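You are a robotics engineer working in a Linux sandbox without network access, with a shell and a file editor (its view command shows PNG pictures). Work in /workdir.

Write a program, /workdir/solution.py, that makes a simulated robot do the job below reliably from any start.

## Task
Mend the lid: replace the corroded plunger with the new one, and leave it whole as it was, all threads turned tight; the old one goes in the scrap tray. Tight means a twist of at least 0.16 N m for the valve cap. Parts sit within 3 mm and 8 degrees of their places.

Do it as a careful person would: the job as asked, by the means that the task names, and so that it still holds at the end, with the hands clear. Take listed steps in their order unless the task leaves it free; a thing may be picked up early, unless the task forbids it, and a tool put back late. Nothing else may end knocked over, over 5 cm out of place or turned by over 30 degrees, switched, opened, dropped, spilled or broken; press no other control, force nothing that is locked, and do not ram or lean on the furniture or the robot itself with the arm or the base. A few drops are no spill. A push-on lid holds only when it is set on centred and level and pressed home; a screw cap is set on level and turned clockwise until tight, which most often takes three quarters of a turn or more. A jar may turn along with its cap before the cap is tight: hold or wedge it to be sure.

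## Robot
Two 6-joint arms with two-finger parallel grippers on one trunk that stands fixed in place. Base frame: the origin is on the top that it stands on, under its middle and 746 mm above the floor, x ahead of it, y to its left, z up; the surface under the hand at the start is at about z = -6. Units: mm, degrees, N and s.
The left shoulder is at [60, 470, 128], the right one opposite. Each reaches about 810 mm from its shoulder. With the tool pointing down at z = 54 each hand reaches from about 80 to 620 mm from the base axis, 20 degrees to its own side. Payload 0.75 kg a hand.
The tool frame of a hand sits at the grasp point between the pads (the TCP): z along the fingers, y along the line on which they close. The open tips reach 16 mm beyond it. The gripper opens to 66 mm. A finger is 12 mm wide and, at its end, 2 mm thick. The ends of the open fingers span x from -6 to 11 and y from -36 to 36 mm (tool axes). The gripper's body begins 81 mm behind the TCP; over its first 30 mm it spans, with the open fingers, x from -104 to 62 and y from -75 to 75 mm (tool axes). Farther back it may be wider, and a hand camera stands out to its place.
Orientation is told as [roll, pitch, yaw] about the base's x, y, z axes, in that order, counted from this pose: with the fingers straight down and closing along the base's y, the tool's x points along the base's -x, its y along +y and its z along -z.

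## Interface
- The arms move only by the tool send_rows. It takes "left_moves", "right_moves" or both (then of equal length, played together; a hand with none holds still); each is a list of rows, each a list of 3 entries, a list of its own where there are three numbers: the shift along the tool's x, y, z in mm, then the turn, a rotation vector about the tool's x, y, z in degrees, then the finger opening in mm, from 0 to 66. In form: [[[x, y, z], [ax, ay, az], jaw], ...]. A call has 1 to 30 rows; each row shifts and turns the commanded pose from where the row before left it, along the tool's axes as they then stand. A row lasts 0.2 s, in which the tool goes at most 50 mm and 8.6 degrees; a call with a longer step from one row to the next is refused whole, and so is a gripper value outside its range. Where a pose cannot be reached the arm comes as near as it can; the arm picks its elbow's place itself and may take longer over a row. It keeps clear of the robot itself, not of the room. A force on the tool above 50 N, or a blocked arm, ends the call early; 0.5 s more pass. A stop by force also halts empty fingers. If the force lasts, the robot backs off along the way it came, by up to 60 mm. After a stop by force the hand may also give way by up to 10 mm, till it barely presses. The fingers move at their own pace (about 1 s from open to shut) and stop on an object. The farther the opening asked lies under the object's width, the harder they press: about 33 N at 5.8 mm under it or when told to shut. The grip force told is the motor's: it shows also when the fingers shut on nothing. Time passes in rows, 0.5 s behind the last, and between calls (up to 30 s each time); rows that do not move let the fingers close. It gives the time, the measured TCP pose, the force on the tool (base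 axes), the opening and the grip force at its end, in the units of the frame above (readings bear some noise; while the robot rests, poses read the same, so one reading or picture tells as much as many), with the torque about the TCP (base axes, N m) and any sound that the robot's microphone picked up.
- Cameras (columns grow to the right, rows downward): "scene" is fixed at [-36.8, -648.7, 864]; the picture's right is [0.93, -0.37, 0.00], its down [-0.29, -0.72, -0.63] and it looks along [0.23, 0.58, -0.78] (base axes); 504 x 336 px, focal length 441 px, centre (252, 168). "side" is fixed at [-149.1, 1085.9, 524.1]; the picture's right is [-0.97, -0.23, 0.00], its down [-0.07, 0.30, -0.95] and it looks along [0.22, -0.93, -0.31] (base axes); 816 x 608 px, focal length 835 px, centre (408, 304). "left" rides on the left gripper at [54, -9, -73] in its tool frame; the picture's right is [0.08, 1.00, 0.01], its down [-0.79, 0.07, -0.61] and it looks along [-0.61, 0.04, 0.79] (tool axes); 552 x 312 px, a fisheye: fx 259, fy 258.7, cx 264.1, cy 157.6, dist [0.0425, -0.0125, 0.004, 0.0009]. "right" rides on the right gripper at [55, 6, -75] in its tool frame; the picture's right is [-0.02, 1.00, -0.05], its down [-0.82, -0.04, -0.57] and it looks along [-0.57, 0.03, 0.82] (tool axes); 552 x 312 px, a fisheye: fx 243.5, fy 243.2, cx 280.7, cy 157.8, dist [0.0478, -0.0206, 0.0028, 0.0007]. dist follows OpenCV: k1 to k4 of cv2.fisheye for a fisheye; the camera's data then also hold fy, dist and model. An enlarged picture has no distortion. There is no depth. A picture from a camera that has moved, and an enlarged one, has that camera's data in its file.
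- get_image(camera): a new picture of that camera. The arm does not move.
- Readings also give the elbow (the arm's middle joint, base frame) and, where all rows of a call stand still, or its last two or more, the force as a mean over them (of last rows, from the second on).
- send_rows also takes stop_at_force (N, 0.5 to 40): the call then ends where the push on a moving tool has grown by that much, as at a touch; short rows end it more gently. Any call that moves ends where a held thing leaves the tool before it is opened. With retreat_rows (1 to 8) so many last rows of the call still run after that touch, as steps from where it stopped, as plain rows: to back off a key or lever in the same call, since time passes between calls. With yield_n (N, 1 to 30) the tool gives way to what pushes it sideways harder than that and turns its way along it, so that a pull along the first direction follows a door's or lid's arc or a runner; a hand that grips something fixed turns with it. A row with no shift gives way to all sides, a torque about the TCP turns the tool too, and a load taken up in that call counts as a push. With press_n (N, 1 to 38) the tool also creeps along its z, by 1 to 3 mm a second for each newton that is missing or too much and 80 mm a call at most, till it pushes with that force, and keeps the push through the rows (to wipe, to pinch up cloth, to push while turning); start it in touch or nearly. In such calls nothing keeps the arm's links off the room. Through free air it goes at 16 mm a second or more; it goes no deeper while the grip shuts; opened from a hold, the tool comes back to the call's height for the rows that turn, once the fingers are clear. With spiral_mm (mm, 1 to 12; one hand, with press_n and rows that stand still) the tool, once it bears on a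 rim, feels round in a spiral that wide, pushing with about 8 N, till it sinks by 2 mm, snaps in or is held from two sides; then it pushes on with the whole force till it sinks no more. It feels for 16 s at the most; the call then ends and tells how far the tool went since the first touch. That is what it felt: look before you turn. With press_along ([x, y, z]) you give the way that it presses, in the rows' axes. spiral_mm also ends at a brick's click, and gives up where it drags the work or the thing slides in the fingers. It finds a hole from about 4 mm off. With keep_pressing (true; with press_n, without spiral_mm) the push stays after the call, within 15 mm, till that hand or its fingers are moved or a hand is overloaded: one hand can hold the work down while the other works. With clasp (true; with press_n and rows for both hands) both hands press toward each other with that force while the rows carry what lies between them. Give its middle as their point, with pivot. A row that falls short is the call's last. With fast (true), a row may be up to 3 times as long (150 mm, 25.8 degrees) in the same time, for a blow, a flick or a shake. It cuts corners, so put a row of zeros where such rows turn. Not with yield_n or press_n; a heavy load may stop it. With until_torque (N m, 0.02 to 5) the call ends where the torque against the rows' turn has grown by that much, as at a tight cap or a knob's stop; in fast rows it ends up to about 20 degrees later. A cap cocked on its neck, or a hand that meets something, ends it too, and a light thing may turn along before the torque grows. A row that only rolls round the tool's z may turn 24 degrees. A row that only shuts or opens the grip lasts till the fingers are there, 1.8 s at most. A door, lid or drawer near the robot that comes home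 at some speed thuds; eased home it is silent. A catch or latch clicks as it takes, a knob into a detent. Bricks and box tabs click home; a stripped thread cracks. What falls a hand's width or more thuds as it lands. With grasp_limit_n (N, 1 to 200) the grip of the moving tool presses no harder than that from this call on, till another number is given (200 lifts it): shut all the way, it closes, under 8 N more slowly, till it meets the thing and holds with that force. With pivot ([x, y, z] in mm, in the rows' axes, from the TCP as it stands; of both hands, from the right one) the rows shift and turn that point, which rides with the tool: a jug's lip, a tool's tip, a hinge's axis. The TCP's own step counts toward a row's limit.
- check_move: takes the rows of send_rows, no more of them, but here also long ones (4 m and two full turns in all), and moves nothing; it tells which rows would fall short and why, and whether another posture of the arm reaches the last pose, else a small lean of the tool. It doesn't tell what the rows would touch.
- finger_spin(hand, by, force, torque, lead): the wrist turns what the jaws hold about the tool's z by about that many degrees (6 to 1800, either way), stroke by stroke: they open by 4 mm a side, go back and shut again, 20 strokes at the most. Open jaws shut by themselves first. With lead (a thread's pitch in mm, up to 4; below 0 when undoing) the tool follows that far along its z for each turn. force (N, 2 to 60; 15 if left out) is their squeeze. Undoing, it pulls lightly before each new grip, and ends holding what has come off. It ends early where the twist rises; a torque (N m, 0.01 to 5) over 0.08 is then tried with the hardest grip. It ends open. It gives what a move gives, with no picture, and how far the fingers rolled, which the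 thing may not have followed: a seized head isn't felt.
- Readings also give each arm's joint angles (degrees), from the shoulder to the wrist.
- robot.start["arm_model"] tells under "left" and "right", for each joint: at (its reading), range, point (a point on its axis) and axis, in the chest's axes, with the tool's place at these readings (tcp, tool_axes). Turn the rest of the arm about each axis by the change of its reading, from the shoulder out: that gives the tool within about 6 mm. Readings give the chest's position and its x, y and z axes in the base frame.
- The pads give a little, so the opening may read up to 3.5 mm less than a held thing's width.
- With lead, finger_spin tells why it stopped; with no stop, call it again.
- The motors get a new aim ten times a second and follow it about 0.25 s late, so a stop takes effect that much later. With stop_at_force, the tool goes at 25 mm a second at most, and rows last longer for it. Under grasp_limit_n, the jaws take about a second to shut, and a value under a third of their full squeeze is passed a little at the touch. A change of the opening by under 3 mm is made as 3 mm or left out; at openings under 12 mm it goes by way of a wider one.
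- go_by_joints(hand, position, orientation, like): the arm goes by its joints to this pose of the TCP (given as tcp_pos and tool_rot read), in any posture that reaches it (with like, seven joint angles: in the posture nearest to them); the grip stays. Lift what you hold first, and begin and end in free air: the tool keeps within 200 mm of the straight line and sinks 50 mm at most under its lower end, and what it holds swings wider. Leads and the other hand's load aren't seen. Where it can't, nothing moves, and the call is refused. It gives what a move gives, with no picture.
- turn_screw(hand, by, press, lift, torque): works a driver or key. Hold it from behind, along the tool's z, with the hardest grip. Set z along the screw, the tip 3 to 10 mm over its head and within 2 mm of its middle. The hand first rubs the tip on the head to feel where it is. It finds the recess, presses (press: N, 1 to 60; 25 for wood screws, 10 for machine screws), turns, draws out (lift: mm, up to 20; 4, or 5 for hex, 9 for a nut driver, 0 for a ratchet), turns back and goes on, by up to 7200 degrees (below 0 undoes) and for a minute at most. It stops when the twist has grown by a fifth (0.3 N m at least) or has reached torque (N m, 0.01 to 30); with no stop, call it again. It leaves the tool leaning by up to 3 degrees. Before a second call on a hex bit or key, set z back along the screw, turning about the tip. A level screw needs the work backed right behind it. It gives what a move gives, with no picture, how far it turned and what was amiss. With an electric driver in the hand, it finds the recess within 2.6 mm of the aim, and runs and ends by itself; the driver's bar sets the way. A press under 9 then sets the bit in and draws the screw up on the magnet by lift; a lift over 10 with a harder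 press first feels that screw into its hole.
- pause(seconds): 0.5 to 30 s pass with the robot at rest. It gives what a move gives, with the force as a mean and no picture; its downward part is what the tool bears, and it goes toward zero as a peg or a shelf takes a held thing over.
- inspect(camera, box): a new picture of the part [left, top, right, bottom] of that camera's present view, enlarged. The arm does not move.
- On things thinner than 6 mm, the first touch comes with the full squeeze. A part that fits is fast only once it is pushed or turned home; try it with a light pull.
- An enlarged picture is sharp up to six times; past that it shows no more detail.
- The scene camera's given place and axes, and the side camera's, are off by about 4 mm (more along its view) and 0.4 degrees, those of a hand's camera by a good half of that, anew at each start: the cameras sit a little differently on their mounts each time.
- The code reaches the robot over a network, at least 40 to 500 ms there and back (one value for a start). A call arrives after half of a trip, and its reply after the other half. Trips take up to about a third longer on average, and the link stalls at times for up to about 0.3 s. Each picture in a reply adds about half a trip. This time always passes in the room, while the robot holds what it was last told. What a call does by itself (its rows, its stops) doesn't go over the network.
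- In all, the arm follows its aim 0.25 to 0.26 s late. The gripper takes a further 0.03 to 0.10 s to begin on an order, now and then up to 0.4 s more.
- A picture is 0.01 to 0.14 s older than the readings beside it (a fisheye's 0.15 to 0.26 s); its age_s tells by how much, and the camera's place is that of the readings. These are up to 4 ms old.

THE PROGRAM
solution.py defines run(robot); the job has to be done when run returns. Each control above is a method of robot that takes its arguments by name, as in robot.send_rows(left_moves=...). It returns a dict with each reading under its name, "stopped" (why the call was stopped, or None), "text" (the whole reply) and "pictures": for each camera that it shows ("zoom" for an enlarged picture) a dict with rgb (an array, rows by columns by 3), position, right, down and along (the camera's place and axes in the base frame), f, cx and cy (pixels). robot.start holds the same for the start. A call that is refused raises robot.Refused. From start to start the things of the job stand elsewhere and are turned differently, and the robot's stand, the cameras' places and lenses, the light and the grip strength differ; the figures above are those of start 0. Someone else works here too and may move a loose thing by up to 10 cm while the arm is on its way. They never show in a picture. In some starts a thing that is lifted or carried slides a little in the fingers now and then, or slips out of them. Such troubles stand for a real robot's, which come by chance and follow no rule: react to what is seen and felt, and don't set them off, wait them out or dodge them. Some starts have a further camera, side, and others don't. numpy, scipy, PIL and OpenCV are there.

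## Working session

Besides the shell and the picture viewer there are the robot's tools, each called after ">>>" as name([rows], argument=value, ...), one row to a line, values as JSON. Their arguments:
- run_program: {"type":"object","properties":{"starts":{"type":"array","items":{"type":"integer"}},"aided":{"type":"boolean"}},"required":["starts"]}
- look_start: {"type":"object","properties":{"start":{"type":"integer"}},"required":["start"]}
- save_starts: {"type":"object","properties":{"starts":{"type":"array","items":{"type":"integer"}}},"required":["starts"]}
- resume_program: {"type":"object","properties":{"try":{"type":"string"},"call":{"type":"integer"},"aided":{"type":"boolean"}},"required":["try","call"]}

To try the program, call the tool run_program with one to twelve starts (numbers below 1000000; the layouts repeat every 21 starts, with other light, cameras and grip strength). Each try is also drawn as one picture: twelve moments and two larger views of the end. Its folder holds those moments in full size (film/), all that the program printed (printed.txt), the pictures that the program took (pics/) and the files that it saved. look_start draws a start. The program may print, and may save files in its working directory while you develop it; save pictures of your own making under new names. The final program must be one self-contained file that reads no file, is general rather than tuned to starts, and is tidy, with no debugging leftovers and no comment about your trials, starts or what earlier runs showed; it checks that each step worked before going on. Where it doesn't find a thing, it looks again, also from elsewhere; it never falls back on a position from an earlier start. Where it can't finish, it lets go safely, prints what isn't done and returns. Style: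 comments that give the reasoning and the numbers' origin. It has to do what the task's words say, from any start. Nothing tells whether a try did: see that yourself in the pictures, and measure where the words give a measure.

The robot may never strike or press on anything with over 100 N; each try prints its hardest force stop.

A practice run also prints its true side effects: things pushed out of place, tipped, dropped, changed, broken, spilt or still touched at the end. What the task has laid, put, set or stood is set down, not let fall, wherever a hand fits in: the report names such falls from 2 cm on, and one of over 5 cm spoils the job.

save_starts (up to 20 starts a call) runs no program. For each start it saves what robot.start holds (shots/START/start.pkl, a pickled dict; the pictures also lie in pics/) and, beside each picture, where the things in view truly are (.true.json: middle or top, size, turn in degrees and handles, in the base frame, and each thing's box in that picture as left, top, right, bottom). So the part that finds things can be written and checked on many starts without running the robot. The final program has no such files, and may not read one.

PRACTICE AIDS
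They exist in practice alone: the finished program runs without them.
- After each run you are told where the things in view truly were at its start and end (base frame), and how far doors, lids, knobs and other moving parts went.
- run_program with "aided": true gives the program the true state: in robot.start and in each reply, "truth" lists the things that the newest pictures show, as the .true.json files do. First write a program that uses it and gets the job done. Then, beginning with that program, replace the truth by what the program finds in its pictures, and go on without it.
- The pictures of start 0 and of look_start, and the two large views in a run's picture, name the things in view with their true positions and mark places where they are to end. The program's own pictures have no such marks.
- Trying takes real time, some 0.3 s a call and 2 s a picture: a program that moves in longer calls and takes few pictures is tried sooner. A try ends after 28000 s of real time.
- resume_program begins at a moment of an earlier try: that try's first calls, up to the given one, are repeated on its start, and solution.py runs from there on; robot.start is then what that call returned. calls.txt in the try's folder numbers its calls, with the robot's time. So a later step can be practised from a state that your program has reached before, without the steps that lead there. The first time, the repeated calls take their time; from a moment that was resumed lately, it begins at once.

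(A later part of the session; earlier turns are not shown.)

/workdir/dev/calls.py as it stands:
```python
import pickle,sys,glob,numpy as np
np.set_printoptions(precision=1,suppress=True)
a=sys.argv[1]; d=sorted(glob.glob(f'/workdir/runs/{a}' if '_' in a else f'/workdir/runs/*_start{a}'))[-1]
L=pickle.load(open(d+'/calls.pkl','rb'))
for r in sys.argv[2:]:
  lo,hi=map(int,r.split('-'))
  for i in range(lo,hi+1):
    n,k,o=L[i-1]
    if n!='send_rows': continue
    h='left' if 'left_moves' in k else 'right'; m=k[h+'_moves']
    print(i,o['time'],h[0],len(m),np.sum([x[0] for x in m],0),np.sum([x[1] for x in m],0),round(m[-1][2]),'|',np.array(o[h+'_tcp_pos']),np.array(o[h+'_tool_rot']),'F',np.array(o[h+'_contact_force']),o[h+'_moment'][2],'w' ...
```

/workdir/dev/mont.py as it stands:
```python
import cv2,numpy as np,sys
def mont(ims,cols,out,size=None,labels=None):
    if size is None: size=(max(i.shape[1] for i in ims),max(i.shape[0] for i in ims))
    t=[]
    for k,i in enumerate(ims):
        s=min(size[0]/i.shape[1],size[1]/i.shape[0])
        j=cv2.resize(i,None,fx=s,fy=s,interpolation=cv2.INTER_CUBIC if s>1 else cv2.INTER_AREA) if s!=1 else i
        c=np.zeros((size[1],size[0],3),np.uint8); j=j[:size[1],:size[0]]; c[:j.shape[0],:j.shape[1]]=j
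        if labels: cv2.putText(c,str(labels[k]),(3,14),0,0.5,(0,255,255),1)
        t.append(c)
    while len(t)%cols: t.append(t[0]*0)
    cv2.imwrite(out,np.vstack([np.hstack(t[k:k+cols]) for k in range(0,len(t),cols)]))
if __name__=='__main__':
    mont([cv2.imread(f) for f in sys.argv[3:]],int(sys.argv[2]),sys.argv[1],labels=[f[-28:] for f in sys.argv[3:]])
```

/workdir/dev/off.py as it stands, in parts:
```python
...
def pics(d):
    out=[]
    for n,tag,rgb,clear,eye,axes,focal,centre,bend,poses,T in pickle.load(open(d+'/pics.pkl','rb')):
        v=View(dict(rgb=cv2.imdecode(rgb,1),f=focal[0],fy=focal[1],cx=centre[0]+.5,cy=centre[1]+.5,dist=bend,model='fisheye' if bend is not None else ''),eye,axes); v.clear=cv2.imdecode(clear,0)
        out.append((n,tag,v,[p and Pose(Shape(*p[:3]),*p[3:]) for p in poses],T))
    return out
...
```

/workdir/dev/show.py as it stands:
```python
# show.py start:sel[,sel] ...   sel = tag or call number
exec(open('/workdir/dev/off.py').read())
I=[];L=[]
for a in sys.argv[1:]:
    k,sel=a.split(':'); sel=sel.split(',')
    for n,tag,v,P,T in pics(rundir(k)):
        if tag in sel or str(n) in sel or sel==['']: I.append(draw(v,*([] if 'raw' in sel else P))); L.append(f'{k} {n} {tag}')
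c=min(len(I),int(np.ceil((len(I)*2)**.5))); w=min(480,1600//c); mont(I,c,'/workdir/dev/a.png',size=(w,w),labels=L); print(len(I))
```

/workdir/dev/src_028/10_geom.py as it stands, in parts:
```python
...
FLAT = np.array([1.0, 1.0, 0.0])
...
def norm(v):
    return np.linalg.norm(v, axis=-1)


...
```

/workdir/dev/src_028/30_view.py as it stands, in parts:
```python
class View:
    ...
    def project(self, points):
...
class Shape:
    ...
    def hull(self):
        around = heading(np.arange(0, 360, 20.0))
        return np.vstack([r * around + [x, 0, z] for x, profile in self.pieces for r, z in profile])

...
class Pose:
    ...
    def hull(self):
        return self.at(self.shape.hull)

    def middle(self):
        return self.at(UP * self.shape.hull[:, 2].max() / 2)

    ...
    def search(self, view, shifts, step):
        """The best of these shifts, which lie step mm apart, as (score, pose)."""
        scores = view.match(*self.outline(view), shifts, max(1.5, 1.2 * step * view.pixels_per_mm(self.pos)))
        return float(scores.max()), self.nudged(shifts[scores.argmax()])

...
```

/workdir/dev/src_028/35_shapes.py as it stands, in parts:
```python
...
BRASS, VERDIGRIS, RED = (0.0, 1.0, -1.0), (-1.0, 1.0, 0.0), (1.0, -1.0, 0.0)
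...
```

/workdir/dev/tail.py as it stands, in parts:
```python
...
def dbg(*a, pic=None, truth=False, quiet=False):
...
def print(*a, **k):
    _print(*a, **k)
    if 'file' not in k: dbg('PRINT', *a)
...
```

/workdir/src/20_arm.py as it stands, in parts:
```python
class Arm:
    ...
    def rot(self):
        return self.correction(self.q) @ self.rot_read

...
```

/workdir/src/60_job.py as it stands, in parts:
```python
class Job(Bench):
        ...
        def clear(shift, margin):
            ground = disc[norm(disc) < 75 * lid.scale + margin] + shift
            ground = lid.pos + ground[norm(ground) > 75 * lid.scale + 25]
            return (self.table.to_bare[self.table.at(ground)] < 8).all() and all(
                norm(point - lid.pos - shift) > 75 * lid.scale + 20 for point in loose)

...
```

>>> run_program(starts=[17,18,13,16,0,4], aided=true)

```text
start 17: the program ran to its end; ended at 1204 s after 702 calls; force stops 0; side effects: none; picture: runs/030_start17/film.png
truly, at the start (base frame, mm): aluminium cooker lid middle [209.0, 17.0, 10.0], turned -38.0 degrees; vent weight middle [181.0, 38.0, 25.0], turned -38.0 degrees; new plunger middle [30.0, 105.0, 4.0], turned -35.0 degrees; valve cap middle [236.0, -5.0, 31.0], turned -38.0 degrees; scrap top [169.0, -190.0, -5.0], turned -73.0 degrees; lid leaflet middle [435.0, 173.0, 124.0], turned -74.0 degrees; scrap tray middle [169.0, -190.0, 3.0], turned -73.0 degrees; lidless cooker pot middle [525.0, -375.0, 73.0], turned -1.0 degrees
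truly, at the end (base frame, mm): aluminium cooker lid middle [215.0, 24.0, 10.0], turned -45.0 degrees; vent weight middle [190.0, 48.0, 25.0], turned -43.0 degrees; new plunger middle [240.0, 0.0, 29.0], turned -31.0 degrees; valve cap middle [240.0, -1.0, 31.0], turned 73.0 degrees; corroded plunger middle [180.0, -199.0, 8.0], turned -39.0 degrees; scrap top [169.0, -190.0, -5.0], turned -73.0 degrees; scrap tray middle [169.0, -190.0, 3.0], turned -73.0 degrees; lidless cooker pot middle [525.0, -375.0, 73.0], turned -1.0 degrees; lid leaflet middle [435.0, 173.0, 124.0], turned -74.0 degrees
Trying again: the other hand has lost its hold on the lid
Done: the new plunger is in, the valve cap is tight, and the corroded plunger is in the scrap tray.

start 18: the program ran to its end; ended at 1085 s after 718 calls; force stops 0; side effects: none; picture: runs/030_start18/film.png
truly, at the start (base frame, mm): aluminium cooker lid middle [145.0, 98.0, 12.0], turned -104.0 degrees; vent weight middle [153.0, 132.0, 27.0], turned -104.0 degrees; new plunger middle [18.0, 136.0, 5.0], turned 161.0 degrees; valve cap middle [136.0, 65.0, 33.0], turned 27.0 degrees; scrap top [91.0, -180.0, -4.0], turned -94.0 degrees; lid leaflet middle [366.0, 78.0, 121.0], turned -94.0 degrees; scrap tray middle [91.0, -180.0, 3.0], turned -94.0 degrees; lidless cooker pot middle [427.0, -386.0, 73.0], turned -106.0 degrees
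truly, at the end (base frame, mm): aluminium cooker lid middle [143.0, 84.0, 12.0], turned -108.0 degrees; vent weight middle [153.0, 117.0, 27.0], turned -108.0 degrees; new plunger middle [132.0, 51.0, 31.0], turned -129.0 degrees; valve cap middle [132.0, 51.0, 33.0], turned 60.0 degrees; corroded plunger middle [92.0, -177.0, 9.0], turned -116.0 degrees; scrap top [91.0, -180.0, -4.0], turned -94.0 degrees; lidless cooker pot middle [427.0, -386.0, 73.0], turned -106.0 degrees; scrap tray middle [91.0, -180.0, 3.0], turned -94.0 degrees; lid leaflet middle [366.0, 78.0, 121.0], turned -94.0 degrees
Trying again: the other hand has lost its hold on the lid
Done: the new plunger is in, the valve cap is tight, and the corroded plunger is in the scrap tray.

start 13: the program ran to its end; ended at 825 s after 524 calls; force stops 0; side effects: none; picture: runs/030_start13/film.png
truly, at the start (base frame, mm): aluminium cooker lid middle [179.0, 93.0, 11.0], turned -38.0 degrees; vent weight middle [151.0, 115.0, 27.0], turned -38.0 degrees; new plunger middle [85.0, 287.0, 5.0], turned 2.0 degrees; valve cap middle [208.0, 71.0, 33.0], turned -38.0 degrees; scrap top [166.0, -203.0, -5.0], turned -92.0 degrees; lid leaflet middle [457.0, 42.0, 119.0], turned -81.0 degrees; scrap tray middle [166.0, -203.0, 1.0], turned -92.0 degrees; lidless cooker pot middle [469.0, -308.0, 75.0], turned -104.0 degrees
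truly, at the end (base frame, mm): aluminium cooker lid middle [179.0, 85.0, 11.0], turned -47.0 degrees; vent weight middle [154.0, 111.0, 27.0], turned -47.0 degrees; new plunger middle [203.0, 58.0, 31.0], turned -133.0 degrees; valve cap middle [204.0, 59.0, 33.0], turned -114.0 degrees; corroded plunger middle [172.0, -203.0, 8.0], turned -41.0 degrees; scrap top [166.0, -203.0, -5.0], turned -92.0 degrees; lidless cooker pot middle [469.0, -308.0, 75.0], turned -104.0 degrees; scrap tray middle [166.0, -203.0, 1.0], turned -92.0 degrees
Done: the new plunger is in, the valve cap is tight, and the corroded plunger is in the scrap tray.

start 16: the program ran to its end; ended at 1411 s after 1039 calls; force stops 0; side effects: none; picture: runs/030_start16/film.png
truly, at the start (base frame, mm): aluminium cooker lid middle [199.0, 105.0, 13.0], turned -121.0 degrees; vent weight middle [218.0, 136.0, 29.0], turned -121.0 degrees; new plunger middle [266.0, 307.0, 7.0], turned -99.0 degrees; valve cap middle [180.0, 73.0, 37.0], turned -127.0 degrees; scrap top [67.0, -126.0, -4.0], turned -102.0 degrees; lid leaflet middle [433.0, 138.0, 126.0], turned -100.0 degrees; scrap tray middle [67.0, -126.0, 3.0], turned -102.0 degrees; lidless cooker pot middle [349.0, -325.0, 66.0], turned -62.0 degrees
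truly, at the end (base frame, mm): aluminium cooker lid middle [198.0, 114.0, 13.0], turned -125.0 degrees; vent weight middle [219.0, 144.0, 29.0], turned -125.0 degrees; new plunger middle [177.0, 84.0, 33.0], turned 47.0 degrees; valve cap middle [177.0, 84.0, 36.0], turned 32.0 degrees; corroded plunger middle [70.0, -112.0, 10.0], turned -120.0 degrees; scrap top [67.0, -126.0, -4.0], turned -102.0 degrees; lidless cooker pot middle [349.0, -325.0, 66.0], turned -62.0 degrees; lid leaflet middle [433.0, 138.0, 126.0], turned -100.0 degrees; scrap tray middle [67.0, -126.0, 3.0], turned -102.0 degrees
Trying again: the valve cap jammed before it was down
Done: the new plunger is in, the valve cap is tight, and the corroded plunger is in the scrap tray.

start 0: the program ran to its end; ended at 1183 s after 750 calls; force stops 0; side effects: none; picture: runs/030_start0/film.png
truly, at the start (base frame, mm): aluminium cooker lid middle [164.0, -56.0, 12.0], turned -86.0 degrees; vent weight middle [162.0, -23.0, 27.0], turned -86.0 degrees; new plunger middle [41.0, 125.0, 6.0], turned -52.0 degrees; valve cap middle [167.0, -90.0, 33.0], turned -86.0 degrees; scrap top [50.0, -191.0, -2.0], turned -105.0 degrees; lid leaflet middle [440.0, 33.0, 118.0], turned -95.0 degrees; lidless cooker pot middle [359.0, -479.0, 77.0], turned -134.0 degrees; scrap tray middle [50.0, -191.0, 5.0], turned -105.0 degrees
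truly, at the end (base frame, mm): aluminium cooker lid middle [164.0, -63.0, 12.0], turned -85.0 degrees; vent weight middle [161.0, -30.0, 27.0], turned -85.0 degrees; new plunger middle [293.0, -52.0, 0.0], turned -153.0 degrees; valve cap middle [167.0, -97.0, 33.0], turned -90.0 degrees; corroded plunger middle [167.0, -97.0, 31.0], turned 15.0 degrees; scrap top [50.0, -191.0, -2.0], turned -105.0 degrees; lidless cooker pot middle [359.0, -479.0, 77.0], turned -134.0 degrees; scrap tray middle [50.0, -191.0, 5.0], turned -105.0 degrees
Trying again: the valve cap is not where it was
Trying again: no camera shows the valve cap
Trying again: the new plunger is not where it was
Done: the new plunger is in, the valve cap is tight, and the corroded plunger is in the scrap tray.

start 4: the program ran to its end; ended at 1873 s after 1233 calls; force stops 0; side effects: none; picture: runs/030_start4/film.png
truly, at the start (base frame, mm): aluminium cooker lid middle [165.0, -47.0, 16.0], turned -127.0 degrees; vent weight middle [186.0, -20.0, 31.0], turned -127.0 degrees; new plunger middle [145.0, 274.0, 10.0], turned 168.0 degrees; valve cap middle [144.0, -75.0, 37.0], turned -65.0 degrees; scrap top [97.0, -249.0, 1.0], turned -96.0 degrees; lid leaflet middle [440.0, -62.0, 124.0], turned -108.0 degrees; lidless cooker pot middle [405.0, -527.0, 73.0], turned -74.0 degrees; scrap tray middle [97.0, -249.0, 8.0], turned -96.0 degrees
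truly, at the end (base frame, mm): aluminium cooker lid middle [150.0, -77.0, 16.0], turned -142.0 degrees; vent weight middle [178.0, -55.0, 31.0], turned -141.0 degrees; new plunger middle [123.0, -98.0, 35.0], turned 180.0 degrees; valve cap middle [123.0, -98.0, 37.0], turned -128.0 degrees; corroded plunger middle [102.0, -244.0, 14.0], turned -133.0 degrees; scrap top [97.0, -249.0, 1.0], turned -96.0 degrees; lidless cooker pot middle [405.0, -527.0, 73.0], turned -74.0 degrees; scrap tray middle [97.0, -249.0, 8.0], turned -96.0 degrees; lid leaflet middle [440.0, -62.0, 124.0], turned -108.0 degrees
Trying again: the other hand has lost its hold on the lid
Trying again: the valve cap jammed before it was down
Done: the new plunger is in, the valve cap is tight, and the corroded plunger is in the scrap tray.
```

```bash
cd /workdir && grep -E "==|spot|find|PRINT|touch|in tray|load" runs/030_start0/dbg.txt | cut -c1-190 | head -60; python dev/show.py 030_start0:spot,find
```

```text
16 18s find new plunger 0.57 [ 44.6 131.3  -6. ] [0.83] 
25 35s == valve cap on the valve -> on the table 
154 269s load [ 0.   0.  29.6] -> [ 0.6  0.2 29.6] [-0.8  0.1] 0.91 [0.2 0.3 0.3 0.3 0.6 0.8 0.5 0.4 0.3 0.2 0.1] 
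166 300s == valve cap in a hand -> on the table 
166 300s spot for valve cap 1.92 (array([ 165.2, -179.9,   28.1]), 70.09143536255377) 0.81 
170 307s load [ 0.6  0.2 29.6] -> [ 0.9  0.2 30.2] [-1.4  0.1] 0.97 [0.2 0.3 0.3 0.4 0.6 0.9 0.5 0.4 0.4 0.3 0.2] 
183 326s touch [ 0.8  2.5 -1.5]   T: L[162,-59,12] y-85 t0 C[170,-179,9] y107 t0 O[165,-93,31] y-86 t0
187 332s spot valve cap 0.27 [ 164.3 -178.9   13.8] [ 0. -0.  1.] level -1.5 
187 332s PRINT Trying again: the valve cap is not where it was 
189 336s == valve cap not found -> on the table 
202 342s find valve cap 0.28 [123.3 250.1   6.9] [0.19, 0.2] 
203 342s find valve cap 0.28 [160.4 242.7   6.8] [0.19, 0.2, 0.21, 0.06] 
349 541s PRINT Trying again: no camera shows the valve cap 
351 544s == valve cap not found -> on the table 
358 544s find valve cap 0.55 [ 173.8 -174.9   -6. ] [0.62] 
358 544s == corroded plunger on the valve -> in the scrap tray 
371 572s load [ 1.9  0.  32.8] -> [ 2.5  0.3 34.3] [ 0.6 -0.4] 0.76 [0.5 0.5 0.5 0.6 0.6 0.8 0.6 0.6 0.5 0.4 0.4] 
371 572s == corroded plunger in a hand -> in the scrap tray 
377 580s load [ 2.5  0.3 34.3] -> [ 2.8  0.3 33.6] [ 0.7 -0.4] 0.89 [0.5 0.6 0.6 0.7 0.8 0.9 0.6 0.5 0.4 0.5 0.5] 
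390 598s touch [-0.5  1.8 -1.1]   T: O[52,-184,10] y-74 t3
394 604s spot corroded plunger 0.74 [  46.1 -184.3   14.7] [ 0. -0.  1.] level -1.5   T: O[52,-185,10] y-74 t0
395 604s in tray [  46.5 -180.7   -1.5] [  46.1 -184.3   14.7] 1.0 36 
395 604s == new plunger on the table -> on the valve 
402 620s spot new plunger 0.88 [ 41.8 121.    6.4] [ 0. -0.  1.] level -6.2 
405 624s spot new plunger 0.78 [ 41.5 121.1   6.5] [-0.  0.  1.] level -6.2 
415 639s load [ 2.   0.  29.5] -> [ 2.4 -0.  29.3] [0.5 0.1] 0.9 [0.4 0.4 0.5 0.6 0.6 0.9 0.6 0.6 0.3 0.3 0.2] 
415 639s == new plunger in a hand -> on the valve 
415 639s spot for new plunger 2.89 (array([263.4,  -2.2,  23.1]), -126.41542208781365) -0.53 
421 651s load [ 2.4 -0.  29.3] -> [ 2.2  0.  31.2] [ 0.7 -0. ] 0.83 [0.4 0.5 0.5 0.4 0.6 0.9 0.7 0.6 0.4 0.3 0.2] 
434 670s touch [-0.8 -0.5 -0.3]   T: N[264,3,6] y-170 t0
438 676s spot new plunger 0.9 [264.2  -1.    6.6] [ 0. -0.  1.] level -6.2 
438 676s == new plunger on the table -> on the valve 
447 696s spot new plunger 0.0 None None level -1.5   T: N[293,-52,0] y-153 t90
447 696s PRINT Trying again: the new plunger is not where it was 
449 701s == new plunger not found -> on the valve 
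458 712s find new plunger 0.67 [  56.  -179.9   -6. ] [0.75] 
458 712s == new plunger on the table -> on the valve 
461 720s spot new plunger 0.74 [  46.5 -183.7   12.3] [ 0. -0.  1.] level -1.5 
464 724s spot new plunger 0.78 [  46.7 -183.9   12.5] [ 0. -0.  1.] level -1.5 
472 736s load [ 2.7  0.  30.9] -> [ 3.1 -0.2 29.1] [-0.2  0.9] 0.81 [0.5 0.5 0.5 0.5 0.6 0.8 0.6 0.5 0.4 0.5 0.4] 
472 736s == new plunger in a hand -> on the valve 
479 747s load [ 3.1 -0.2 29.1] -> [ 2.9 -0.2 29.7] [-0.2  0.8] 0.83 [0.4 0.4 0.5 0.5 0.6 0.9 0.6 0.5 0.3 0.3 0.3] 
506 786s == valve cap on the table -> on the valve 
510 792s spot valve cap 0.94 [ 165.7 -177.2   13.6] [ 0. -0.  1.] level -1.5 
513 796s spot valve cap 0.92 [ 165.6 -177.5   13.5] [ 0. -0.  1.] level -1.5 
521 808s load [ 1.9 -0.  31.1] -> [ 1.7  0.2 32.1] [0.8 0. ] 0.97 [0.2 0.3 0.3 0.4 0.6 0.9 0.5 0.4 0.2 0.1 0.1] 
521 808s == valve cap in a hand -> on the valve 
528 816s load [ 1.7  0.2 32.1] -> [ 1.7  0.2 32.2] [ 0.6 -0. ] 0.9 [0.2 0.2 0.3 0.5 0.6 0.9 0.5 0.4 0.3 0.2 0.1] 
746 1172s PRINT Done: the new plunger is in, the valve cap is tight, and the corroded plunger is in the scrap tray. 
15
```

View /workdir/dev/a.png

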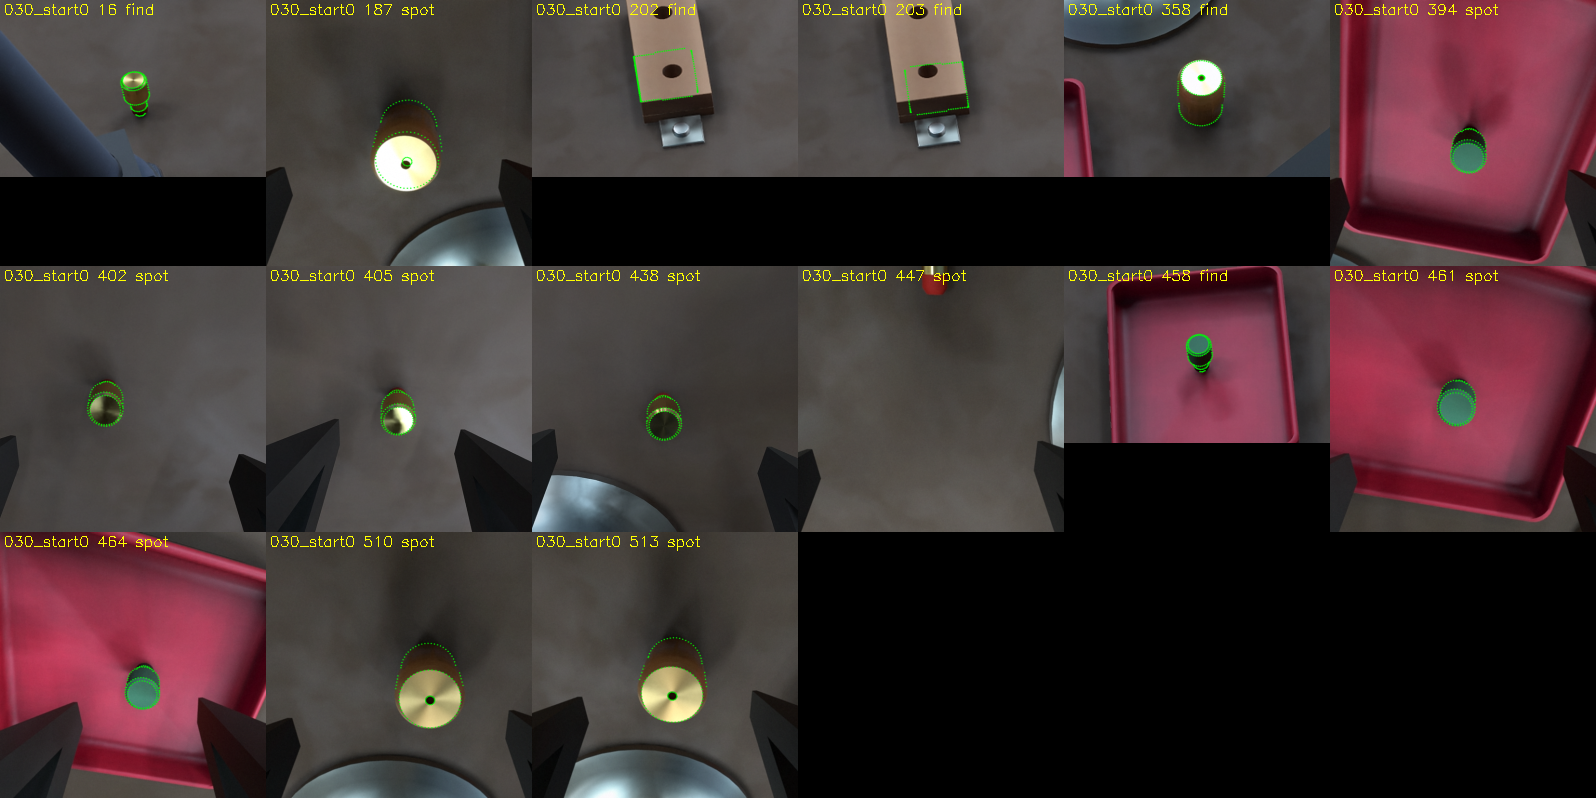

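```bash
cd /workdir && cat > dev/k8.py <<'E'
exec(open('/workdir/dev/off.py').read())
R={}
for d in sorted(glob.glob('runs/02[5-9]_*')+glob.glob('runs/03*')):
    for n,tag,v,P,T in pics(d):
        if tag in('spot','find') and P[0] and P[0].shape.pieces[0][1].max()<30:
            p=P[0]; k=min((k for k in('new plunger','corroded plunger') if k in T),key=lambda k:norm((T[k]['centre']-p.middle())*FLAT))
            if norm((T[k]['centre']-p.middle())*FLAT)>22: continue
            m=np.zeros(v.clear.shape,np.uint8); px=v.project(p.middle()+0.8*(p.hull()-p.middle())); cv2.fillConvexPoly(m,cv2.convexHull(np.rint(px).astype(np.int32)),1)
            g=v.tone[m>0]@VERDIGRIS
            R.setdefault((k,tag),[]).append((*np.percentile(g,[50,75]),(g>0.15).mean(),(g>0.2).mean(),p.rot[2,2]))
for k,a in R.items():
    a=np.array(a); print(k,len(a),'fallen',(a[:,4]<.7).sum()); print(np.percentile(a[:,:4],[0,10,50,90,100],axis=0).T); print(a[a[:,4]<.7][:4])
E
python dev/k8.py; for s in 16 4; do echo == $s; grep -E "hold|press|PRINT|!!|felt|turn " runs/030_start$s/dbg.txt | sed 's/np.float64//g' | grep -B8 "PRINT Trying" | cut -c1-230; grep -B6 "== valve cap on the valve -> on the table" runs/030_start$s/dbg.txt | tail -7 | cut -c1-200; done
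```

```text
('new plunger', 'find') 29 fallen 4
[[-0.31 -0.26 -0.2  -0.04  0.11]
 [-0.23 -0.14 -0.07  0.01  0.13]
 [ 0.    0.    0.    0.    0.13]
 [ 0.    0.    0.    0.    0.01]]
[[-0.15 -0.06  0.    0.   -0.  ]
 [-0.18 -0.12  0.    0.    0.  ]
 [-0.24 -0.11  0.    0.   -0.  ]
 [ 0.11  0.13  0.13  0.   -0.  ]]
('corroded plunger', 'spot') 26 fallen 1
[[0.33 0.35 0.44 0.51 0.52]
 [0.33 0.36 0.44 0.52 0.54]
 [0.76 0.77 0.82 0.99 1.  ]
 [0.75 0.76 0.8  0.97 1.  ]]
[[0.47 0.51 0.76 0.75 0.  ]]
('new plunger', 'spot') 85 fallen 18
[[-0.3  -0.12 -0.05  0.05  0.11]
 [-0.25 -0.06 -0.02  0.07  0.12]
 [ 0.    0.    0.    0.    0.03]
 [ 0.    0.    0.    0.    0.  ]]
[[-0.06 -0.03  0.    0.   -0.  ]
 [-0.07 -0.03  0.    0.   -0.  ]
 [-0.06 -0.02  0.    0.   -0.  ]
 [-0.06 -0.01  0.    0.   -0.  ]]
('corroded plunger', 'find') 1 fallen 0
[[0.51 0.51 0.51 0.51 0.51]
 [0.53 0.53 0.53 0.53 0.53]
 [0.62 0.62 0.62 0.62 0.62]
 [0.6  0.6  0.6  0.6  0.6 ]]
[]
== 16
603 809s press 10.0 [-0.8 -0.3 18.7] [195.3 155.9  31.3] 
610 820s press 10.0 [-1.3  0.2 19. ] [195.3 155.8  31.3] 
617 832s press 5.0 [-1.2 -0.6  9.5] [195.1 155.7  31.4] 
624 843s press 5.0 [-1.2  0.1 10.7] [194.8 155.9  31.4] 
638 862s press 5.0 [-0.5  0.4 10.6] [194.5 155.9  31.4] 
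645 873s press 5.0 [-0.5  0.9  9.6] [194.5 155.9  31.4] 
665 899s press 5.0 [-1.  -0.2  9.6] [194.4 155.9  31.3] 
686 925s press 5.0 [ 0.1 -1.5  8.1] [193.7 156.   30.4] 
725 987s PRINT Trying again: the valve cap jammed before it was down 
523 685s round [-0.2  1.  -0.4] 
524 688s press 10.0 [-1.3 -0.6 15.9] [194.9 161.7  30.6] 
525 689s grip 27.8 28.37 [-1.1 -0.1 32.4] [-0.  0. -1.] 
542 706s felt 0.12 [-0.01, 0.0, 0.03, -0.01, 0.02, 0.04, 0.12, 0.18, 0.21, 0.21, 0.22, 0.18, 0.28, 0.26, 0.29, 0.33]   T: C[182,63,36] y3 t0 N[182,63,33] y51 t0
559 738s lid 0.91 0.28 valve [180.8  61.7  35.3] yaw -119.6 rise 0.0   T: C[181,63,36] y3 t0
559 738s lid 0.91 0.87 valve [179.9  61.6  33.9] yaw -120.4 rise 2.8 
559 738s == valve cap on the valve -> on the table 
== 4
83 132s press 10.0 [-1.1  1.2 18.8] [154.6   4.3  24.7] 
90 145s press 10.0 [-0.9  0.5 18.5] [154.6   4.3  24.7] 
97 157s press 5.0 [-0.6 -0.8  9.3] [154.8   4.8  24.6] 
114 182s press 5.0 [-0.6 -0.6  9.3] [154.9   4.9  24.7] 
121 195s press 5.0 [-0.4 -0.8  8.9] [155.    4.9  24.7] 
128 208s press 5.0 [ 0.5 -0.1  8.5] [155.1   4.9  24.6] 
150 239s press 5.0 [ 0.5 -1.   8.2] [155.7   5.8  22.4] 
174 271s press 5.0 [ 0.5 -0.9  2.7] [156.7   9.9  15.8] 
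174 271s PRINT Trying again: the other hand has lost its hold on the lid 
--
797 1216s press 10.0 [ 0.4  1.8 18.6] [156.1 -17.4  25.3] 
804 1229s press 10.0 [ 0.8  1.9 18.7] [155.9 -17.4  25.2] 
811 1242s press 10.0 [ 0.4  1.5 19.2] [156.1 -17.3  25.2] 
818 1255s press 10.0 [ 0.8  1.3 19.3] [156.  -17.4  25.2] 
825 1268s press 5.0 [0.1 2.5 9.7] [156.2 -16.9  25.1] 
841 1292s press 5.0 [ 1.5  1.3 12. ] [155.7 -17.1  24.7] 
848 1306s press 5.0 [ 0.2  1.2 12.7] [155.7 -17.1  24.6] 
874 1342s press 5.0 [ 0.4  1.9 11.4] [156.1 -16.1  23.5] 
915 1415s PRINT Trying again: the valve cap jammed before it was down 
734 1100s round [-0.2 -0.4  1.4] 
735 1103s press 10.0 [ 0.3  0.4 18.6] [158.5  -8.9  22.8] 
736 1105s grip 25.0 26.51 [ 0.1 -0.7 32. ] [-0.  0. -1.] 
740 1110s felt 0.08 [0.2, 0.33, 0.29]   T: L[157,-69,16] y-140 t0 C[131,-91,37] y70 t0 N[131,-91,35] y-170 t0
758 1149s lid 0.92 0.28 valve [129.1 -88.4  35.9] yaw -141.2 rise 0.0   T: L[157,-68,16] y-140 t0 C[131,-90,37] y70 t0 N[130,-90,35] y-170 t0
758 1149s lid 0.92 0.81 valve [129.4 -89.5  35. ] yaw -139.8 rise 2.8 
758 1149s == valve cap on the valve -> on the table 
```

```bash
cd /workdir && python - <<'E'
import glob,re
for d in sorted(glob.glob('runs/02[7-9]_*')+glob.glob('runs/03*')):
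    L=open(d+'/dbg.txt').read().split('\n'); out=[]
    for a,b in zip(L,L[1:]):
        if ' lid ' in a and ' lid ' in b and a.split()[0]==b.split()[0] and 'PRINT' not in b and 'PRINT' not in a:
            out.append('%s(%s/%s)'%(re.search(r'rise (\S+)',b)[1],a.split()[4],b.split()[4]))
    print(d[5:],' '.join(out))
E
sed -n '/^128 /,/^174 /p' runs/030_start4/dbg.txt | cut -c1-200; python dev/calls.py 030_start4 128-175 | cut -c1-150
```

```text
027_start12 2.1(0.58/0.72) 4.9(0.35/0.75)
027_start3 0.7(0.59/0.78) 7.7(0.8/0.45) 4.9(0.38/0.86) 2.1(0.28/0.86)
027_start5 0.7(0.64/0.83) 4.9(0.42/0.87) 0.7(0.33/0.85)
027_start9 1.4(0.58/0.79) 4.9(0.35/0.81) 0.0(0.31/0.73) 0.0(0.24/0.64)
028_start12 2.1(0.55/0.71) 4.2(0.38/0.76) 1.4(0.32/0.82)
028_start14 0.0(0.57/0.62) 4.9(0.39/0.86) 0.7(0.3/0.83)
028_start2 0.0(0.55/0.8) 6.3(0.29/0.8) 4.9(0.3/0.79) 1.4(0.27/0.81)
028_start9 2.8(0.59/0.79) 2.8(0.57/0.76) 1.4(0.55/0.75) 5.6(0.38/0.84) 0.7(0.29/0.83)
029_start0 
029_start1 -0.7(0.54/0.78) 5.6(0.44/0.83) 2.1(0.36/0.86)
029_start13 2.8(0.42/0.87) 4.2(0.44/0.88) 3.5(0.44/0.9) 2.8(0.48/0.88) 0.0(0.58/0.74) 4.2(0.45/0.86) 0.7(0.39/0.91)
029_start15 0.7(0.63/0.79) 4.9(0.4/0.8) 0.0(0.32/0.81)
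029_start16 2.8(0.38/0.88) 0.0(0.56/0.73) 5.6(0.35/0.85) 4.2(0.43/0.86) 4.9(0.41/0.86) 2.8(0.36/0.83) 4.9(0.43/0.86)
029_start17 0.0(0.31/0.83) 2.8(0.45/0.86) 2.1(0.36/0.82) 2.8(0.43/0.82) 4.2(0.38/0.82) 1.4(0.61/0.78) 4.9(0.43/0.83) 4.9(0.46/0.86) 4.2(0.44/0.8) 4.2(0.42/0.84) 0.0(0.39/0.83)
029_start18 4.9(0.41/0.83) 3.5(0.44/0.85) 4.2(0.46/0.83) 4.2(0.45/0.81) 4.2(0.44/0.83) 2.8(0.43/0.84) 4.9(0.46/0.85)
029_start8 0.7(0.54/0.75) 4.2(0.46/0.83) 2.8(0.48/0.85) 0.0(0.42/0.85)
030_start0 0.7(0.56/0.75) 4.9(0.39/0.79) 0.7(0.34/0.8)
030_start13 0.7(0.57/0.72) 4.2(0.42/0.81) 0.7(0.36/0.87)
030_start16 0.0(0.56/0.74) 6.3(0.32/0.81) 2.8(0.28/0.87) 7.0(0.29/0.81) 2.1(0.27/0.83)
030_start17 0.7(0.65/0.74) 5.6(0.38/0.79) 5.6(0.42/0.81) 0.0(0.35/0.82)
030_start18 2.1(0.58/0.73) 5.6(0.42/0.79) 2.1(0.38/0.77) 0.7(0.35/0.76)
030_start4 7.7(0.29/0.81) 0.7(0.56/0.73) 6.3(0.41/0.83) 2.8(0.28/0.81) 5.6(0.49/0.88) 0.0(0.38/0.89)
128 208s press 5.0 [ 0.5 -0.1  8.5] [155.1   4.9  24.6] 
129 210s grip 26.1 26.35 [ 0.5 -0.2 27.4] [-0. -0. -1.] 
130 211s break -0.11 [-0.3 -2.6  2.9] 
131 214s stroke 1040.0 -0.08 26.1   T: L[164,-52,16] y-130 t0 C[142,-79,41] y-113 t0 O[142,-79,35] y-130 t0
133 216s lift [-0.5 -2.4  6. ] [-2.7 -5.1  5.2]   T: L[163,-56,21] y-131 t4 C[141,-81,48] y-112 t3 O[141,-82,41] y-130 t4
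140 225s lid 0.93 0.84 valve [139.2 -82.1  36. ] yaw -130.4 rise 4.9   T: L[163,-56,16] y-131 t0 C[140,-82,42] y-112 t0 O[140,-82,35] y-124 t0
140 225s round [6.8 3.4 6.9] 
150 239s press 5.0 [ 0.5 -1.   8.2] [155.7   5.8  22.4] 
151 240s grip 25.0 26.39 [ 0.2 -0.1 29.6] [-0. -0. -1.] 
152 242s break -0.13 [0.5 0.2 2.6] 
153 245s stroke 1170.0 -0.06 25.0   T: L[161,-59,16] y-131 t0 C[138,-85,42] y16 t0 O[138,-85,35] y-124 t0
155 247s lift [ 0.5 -0.8  7.4] [-4.3 -6.5  5.6]   T: L[160,-62,21] y-132 t4 C[138,-86,49] y15 t4 O[138,-86,42] y-125 t4
162 256s lid 0.97 0.82 valve [136.5 -84.7  36.3] yaw -133.8 rise 3.5   T: L[161,-61,16] y-133 t0 C[138,-86,42] y15 t0 O[138,-87,35] y-132 t0
162 256s round [ 4.3  2.9 11.6] 
174 271s press 5.0 [ 0.5 -0.9  2.7] [156.7   9.9  15.8] 
128 208.1 l 5 [-0.  0.  0.] [0. 0. 0.] 0 | [155.1   4.9  24.6] [-30.8  24.1  15.4] F [ 0.5 -0.1  8.5] -0.08 w 0.0 24.4 
129 209.9 r 3 [0. 0. 0.] [0. 0. 0.] 0 | [140.6 -77.6  53.5] [ -0.6  -1.5 100.3] F [ 0.2 -3.9  0.8] 0.03 w 26.1 33.0 
130 211.4 r 4 [0. 0. 0.] [  0.   0. -15.] 0 | [140.6 -77.6  53.5] [ -0.9  -1.3 114.7] F [-0.3 -2.6  2.9] -0.11 w 26.1 32.9 
131 214.3 r 10 [0. 0. 0.] [   0.    0. -115.] 0 | [140.8 -77.1  53.8] [  -0.9    1.5 -130.2] F [-1.  -3.3  4.9] -0.08 w 26.1 32.8 
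132 216.3 r 6 [  4.8  -2.2 -18.6] [0.  0.1 0.2] 0 | [140.3 -79.5  59.8] [  -0.1    0.  -130.2] F [-0.8 -1.7 -9.8] 0.0 w 26.1 32.5 
134 218.0 r 2 [ 0.5 -0.3  2. ] [0. 0. 0.] 0 | [140.3 -79.4  60.1] [  -0.1    0.  -130.2] F [-0.5 -3.9 -5.7] -0.03 w 26.1 32.9 
135 219.2 r 2 [-0.   0.1  2. ] [-0.  0.  0.] 0 | [140.3 -79.3  60.1] [  -0.1    0.  -130.2] F [-1.  -6.8 -4.1] -0.01 w 26.1 33.0 
136 220.4 r 2 [-0.   0.1  2. ] [-0.  0.  0.] 0 | [140.4 -79.1  60.1] [  -0.1    0.1 -130.2] F [-0.9 -3.3 -1.9] -0.05 w 26.1 33.1 
137 221.5 r 2 [ 0.1 -0.2 -5. ] [ 0.  0. -0.] 0 | [140.4 -79.1  60.3] [  -0.1    0.1 -130.2] F [-0.6 -6.4 -8.9] 0.0 w 26.1 32.7 
138 223.3 r 3 [0. 0. 0.] [0. 0. 0.] 44 | [141.3 -76.2  63.4] [  -0.3    0.4 -130.2] F [ 0.6 -1.4 -5.3] 0.03 w 44.1 0.1 
139 225.3 r 6 [0. 0. 0.] [  0.    0.  129.6] 56 | [141.4 -74.8  64.3] [ -0.2  -0.7 101.1] F [ 0.   2.1 -1.9] 0.09 w 56.2 0.2 
141 227.4 r 2 [ 5.3  5.4 -6.1] [-0.2  0.3 -0.2] 56 | [139.7 -77.8  70.3] [ -0.3  -0.8 100.3] F [ 3.6  8.5 -2.6] 0.06 w 56.2 0.1 
142 228.6 r 2 [1.6 0.7 0.8] [ 0. -0. -0.] 56 | [138.7 -80.3  69.1] [ -0.2  -0.7 100.2] F [ 3.5  9.3 -1. ] 0.05 w 56.2 0.0 
143 229.7 r 2 [ 2.8 -3.7  1.7] [ 0. -0. -0.] 56 | [138.5 -81.9  67.9] [ -0.2  -0.7 100.4] F [ 0.9  9.3 -0.2] -0.11 w 56.2 0.0 
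144 230.9 r 2 [ 0.4 -0.6  3.4] [ 0. -0.  0.] 56 | [139.3 -82.1  66.8] [ -0.3  -0.9 100.5] F [-0.5  6.  -0.4] -0.09 w 56.2 0.1 
145 232.2 r 2 [ 0.1 -0.   3.5] [ 0. -0.  0.] 56 | [139.3 -81.3  65.2] [ -0.5  -1.3 100.5] F [0.8 3.9 0.2] -0.06 w 56.2 0.0 
146 233.3 r 2 [0.6 0.2 2.6] [ 0. -0.  0.] 56 | [139.6 -81.4  64.5] [ -0.5  -1.4 100.6] F [-0.5  2.5 -0.2] -0.1 w 56.2 0.0 
147 234.5 r 2 [0.6 0.2 2.7] [ 0. -0.  0.] 56 | [139.5 -82.6  62.7] [ -0.5  -1.4 100.6] F [-1.1  1.9  2.2] -0.1 w 56.2 0.0 
148 235.7 r 2 [-1.8  3.7  3.6] [ 0. -0.  0.] 56 | [139.6 -81.9  60.8] [ -0.6  -1.5 100.4] F [0.3 0.2 3.9] 0.06 w 56.2 0.0 
149 236.9 r 2 [0.1 0.5 3.1] [ 0. -0.  0.] 56 | [139.  -82.9  57. ] [ -0.6  -1.5 100.4] F [ 1.2 -0.4  2.9] 0.08 w 56.2 0.0 
150 238.7 l 5 [-0.  0.  0.] [0. 0. 0.] 0 | [155.7   5.8  22.4] [-30.5  24.   15.5] F [ 0.5 -1.   8.2] -0.04 w 0.0 24.7 
151 240.5 r 3 [0. 0. 0.] [0. 0. 0.] 0 | [138.9 -82.5  56.5] [ -0.7  -1.6 100.3] F [0.  2.6 3.4] -0.1 w 25.0 32.9 
152 242.1 r 4 [0. 0. 0.] [  0.   0. -15.] 0 | [138.9 -82.4  56.5] [ -1.1  -1.4 114.8] F [0.5 0.2 2.6] -0.13 w 25.0 33.2 
153 244.9 r 10 [0. 0. 0.] [   0.    0. -115.] 0 | [137.8 -82.6  56.7] [  -0.8    1.3 -130. ] F [-0.9 -3.3  7. ] -0.06 w 25.0 32.8 
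154 246.9 r 6 [  6.2  -3.1 -22.2] [0.4 0.8 0.4] 0 | [138.3 -83.4  64.1] [  -0.1    0.2 -129.8] F [-0.4 -1.1 -8.7] 0.02 w 25.0 33.0 
156 248.5 r 2 [ 0.2 -0.   2. ] [ 0.  0. -0.] 0 | [138.3 -83.2  64.1] [  -0.1    0.2 -129.8] F [-0.4 -1.2 -5.6] 0.02 w 25.0 33.0 
157 249.8 r 2 [-0.1  0.1  2. ] [-0.  0.  0.] 0 | [138.4 -82.9  64.1] [  -0.1    0.3 -129.8] F [ 0.  -2.5 -4.2] -0.03 w 25.0 32.6 
158 250.9 r 2 [-0.1  0.1  2. ] [-0.  0.  0.] 0 | [138.3 -82.1  64.2] [  -0.2    0.5 -129.8] F [-0.1  0.4 -1.6] -0.01 w 25.0 33.3 
159 252.1 r 2 [ 0.1 -0.2 -5. ] [ 0.  0. -0.] 0 | [138.5 -82.3  64.6] [  -0.2    0.4 -129.8] F [-1.  -3.7 -8.5] 0.06 w 25.0 33.2 
160 253.7 r 3 [0. 0. 0.] [0. 0. 0.] 43 | [139.  -80.2  66.7] [  -0.3    0.6 -129.8] F [ 0.1  0.2 -4.3] 0.05 w 42.9 0.0 
161 255.7 r 6 [0. 0. 0.] [  0.    0.  129.7] 56 | [138.6 -80.1  68. ] [ -0.3  -0.8 101.2] F [ 0.9  1.  -3.9] 0.09 w 55.8 0.1 
163 257.8 r 2 [ 3.4  5.  -0.8] [-0.3  0.5 -0.2] 56 | [137.4 -80.8  70.6] [ -0.3  -1.1 100.7] F [ 2.6  9.6 -1.4] 0.16 w 55.8 0.0 
164 258.9 r 2 [1.6 0.7 0.8] [-0. -0. -0.] 56 | [136.7 -82.7  70. ] [ -0.3  -1.  100.7] F [ 3.   9.6 -1.8] 0.12 w 55.8 0.1 
165 260.1 r 2 [1.4 0.5 1.3] [-0. -0. -0.] 56 | [135.9 -84.1  69.1] [ -0.3  -0.9 100.7] F [ 2.7  8.8 -1.1] 0.12 w 55.8 0.1 
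166 261.3 r 2 [ 2.1 -4.   2.9] [ 0. -0.  0.] 56 | [135.8 -84.6  67.6] [ -0.4  -1.1 100.9] F [0.2 7.8 0. ] -0.04 w 55.8 0.2 
167 262.5 r 2 [ 0.4 -0.7  3.5] [ 0. -0.  0.] 56 | [137.  -84.1  66.2] [ -0.5  -1.5 100.9] F [0.4 6.8 0.4] -0.06 w 55.8 0.0 
168 263.7 r 2 [0.6 0.2 2.7] [ 0. -0.  0.] 56 | [136.8 -85.1  64.3] [ -0.5  -1.5 100.9] F [0.2 3.1 0.7] -0.06 w 55.8 0.1 
169 264.9 r 2 [-0.1 -0.1  3.5] [ 0. -0.  0.] 56 | [136.9 -84.1  63.6] [ -0.7  -1.9 100.9] F [-0.7  2.4  2.9] -0.04 w 55.8 0.1 
170 266.1 r 2 [0.6 0.2 2.7] [ 0. -0.  0.] 56 | [136.9 -84.1  61.7] [ -0.7  -2.1 100.9] F [-1.   0.6  3.3] -0.04 w 55.8 0.0 
171 267.3 r 2 [0.6 0.2 2.7] [ 0. -0.  0.] 56 | [137.2 -84.8  58.7] [ -0.7  -2.  100.9] F [-1.   1.4  2.7] -0.01 w 55.8 0.1 
172 268.5 r 2 [-1.5  4.1  2.3] [0. 0. 0.] 56 | [137.1 -85.1  57.5] [ -0.7  -2.  100.7] F [1.1 0.9 2.5] 0.12 w 55.8 0.0 
173 269.6 r 2 [-0.3  0.5  1.5] [0. 0. 0.] 56 | [136.1 -84.8  55.9] [ -0.7  -2.  100.7] F [0.6 1.2 3.4] 0.16 w 55.8 0.1 
174 271.4 l 5 [-0.  0.  0.] [ 0. -0. -0.] 0 | [156.7   9.9  15.8] [-29.5  23.7  15.8] F [ 0.5 -0.9  2.7] -0.07 w 0.0 24.9 
175 273.0 r 3 [0. 0. 0.] [0. 0. 0.] 66 | [135.3 -85.   55.4] [ -0.4  -1.9 100.6] F [-0.5 -1.6  2.3] 0.03 w 65.9 0.0 
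```

```bash
cd /workdir && for s in 17 18; do echo == $s; grep -E "hold|press|PRINT|!!|felt|turn |stroke|lift|round" runs/030_start$s/dbg.txt | sed 's/np.float64//g' | sed -E 's/turn (\S+) \[[^]]*\]/turn/' | grep -B22 "PRINT Trying" | cut -c1-150; done
```

```text
== 17
115 214s press 5.0 [ 1.3  1.  24. ] [213.9  89.8  20.1] 
118 221s stroke 960.0 -0.11 25.4   T: L[207,11,10] y-37 t0 C[235,-10,35] y-174 t0 O[235,-10,29] y-37 t0
121 225s round [-0.7  1.8  0.7] 
122 228s press 5.0 [ 1.1  0.8 23.3] [213.6  89.8  20.1] 
125 236s stroke 1120.0 -0.13 26.4   T: L[208,11,10] y-37 t0 C[236,-10,36] y-15 t0 O[236,-10,29] y-37 t0
127 238s lift [-2.8 -1.6  1.6] [-2.1 -1.8  1.9]   T: L[205,10,12] y-39 t1 C[232,-11,38] y-15 t1 O[232,-11,31] y-39 t1
134 248s round [-0.3 -3.7  9. ] 
144 264s press 5.0 [ 1.9  0.3 22.7] [212.7  89.5  19.6] 
147 271s stroke 1280.0 -0.15 25.4   T: C[233,-12,36] y146 t1
149 274s lift [ 0.5 -0.1  9.2] [ 0.5 -0.6  0.2]   T: C[233,-12,46] y146 t1
192 351s round [-2.6  2.  23.1] 
201 365s lift [ 1.  -0.6  6.4] [-0.6  0.5  0.1]   T: L[205,10,10] y-38 t0 O[233,-12,36] y-39 t0
345 594s hold right ((-10.0), (150.0)) 135 ((-132.26455865585635), 0.0, 45.0) 
366 639s holding [1.  0.3 1.6] [-0.1  2.2 10.7]   T: L[208,8,10] y-38 t0 C[236,-14,36] y-150 t0 N[235,-14,29] y-24 t0
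382 662s round [ 3.1  3.6 26.7] 
388 672s press 5.0 [-0.6  2.2  9.8] [216.5  90.5  18.7] 
404 696s turn   T: L[208,5,10] y-39 t0 C[235,-17,36] y53 t0 N[235,-17,29] y-26 t0
408 703s round [ 4.6  1.5 -2.3] 
417 717s press 5.0 [0.6 0.9 9.3] [216.2  90.9  17.4] 
433 740s turn   T: L[209,0,10] y-41 t0 C[236,-24,35] y-110 t0 N[235,-23,29] y-28 t0
437 747s round [ 4.  -1.   2.8] 
448 764s press 5.0 [ 0.4 -0.4  2.9] [214.7  93.7  11.6] 
448 764s PRINT Trying again: the other hand has lost its hold on the lid 
== 18
441 656s press 5.0 [ 0.6 -2.   9.7] [113.3 151.3  24.3] 
456 676s turn   T: L[144,92,12] y-105 t0 C[135,59,37] y74 t0 N[135,58,31] y-125 t0
460 682s round [ 2.2 -0.8 -1.5] 
461 684s press 5.0 [ 0.8 -2.3  7.9] [113.  151.9  23. ] 
476 704s turn   T: C[135,59,36] y-76 t0
480 709s round [ 0.8  0.7 -2.3] 
481 712s press 5.0 [ 0.6 -2.2  8.3] [112.9 151.9  23. ] 
496 732s turn   T: C[135,58,36] y133 t0
500 737s round [ 0.7 -0.4 -3.1] 
501 740s press 5.0 [ 0.3 -1.9  7.1] [112.9 151.7  22.9] 
516 760s turn   T: C[135,58,35] y-17 t0
520 765s round [ 1.3  0.2 -2.9] 
521 768s press 5.0 [ 0.7 -3.1  8.1] [112.9 151.7  22.8] 
536 788s turn   T: L[144,91,12] y-105 t0 C[135,57,35] y-170 t0 N[135,57,31] y-126 t0
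540 793s round [ 0.3 -0.  -3.2] 
541 796s press 5.0 [ 1.2 -1.7  7.1] [112.8 151.9  22.4] 
556 815s turn   T: L[144,91,12] y-106 t0 C[134,57,34] y41 t0
560 821s round [ 0.5  0.9 -3.7] 
566 830s press 5.0 [ 1.  -2.4  7.1] [112.8 152.   22.4] 
581 850s turn   T: L[143,87,12] y-108 t0 C[132,54,33] y-109 t0 N[132,54,31] y-129 t0
585 856s round [ 2.9 -0.2  7. ] 
594 868s press 5.0 [-0.4 -1.7  2.6] [112.5 155.5  18.6] 
594 868s PRINT Trying again: the other hand has lost its hold on the lid 
```

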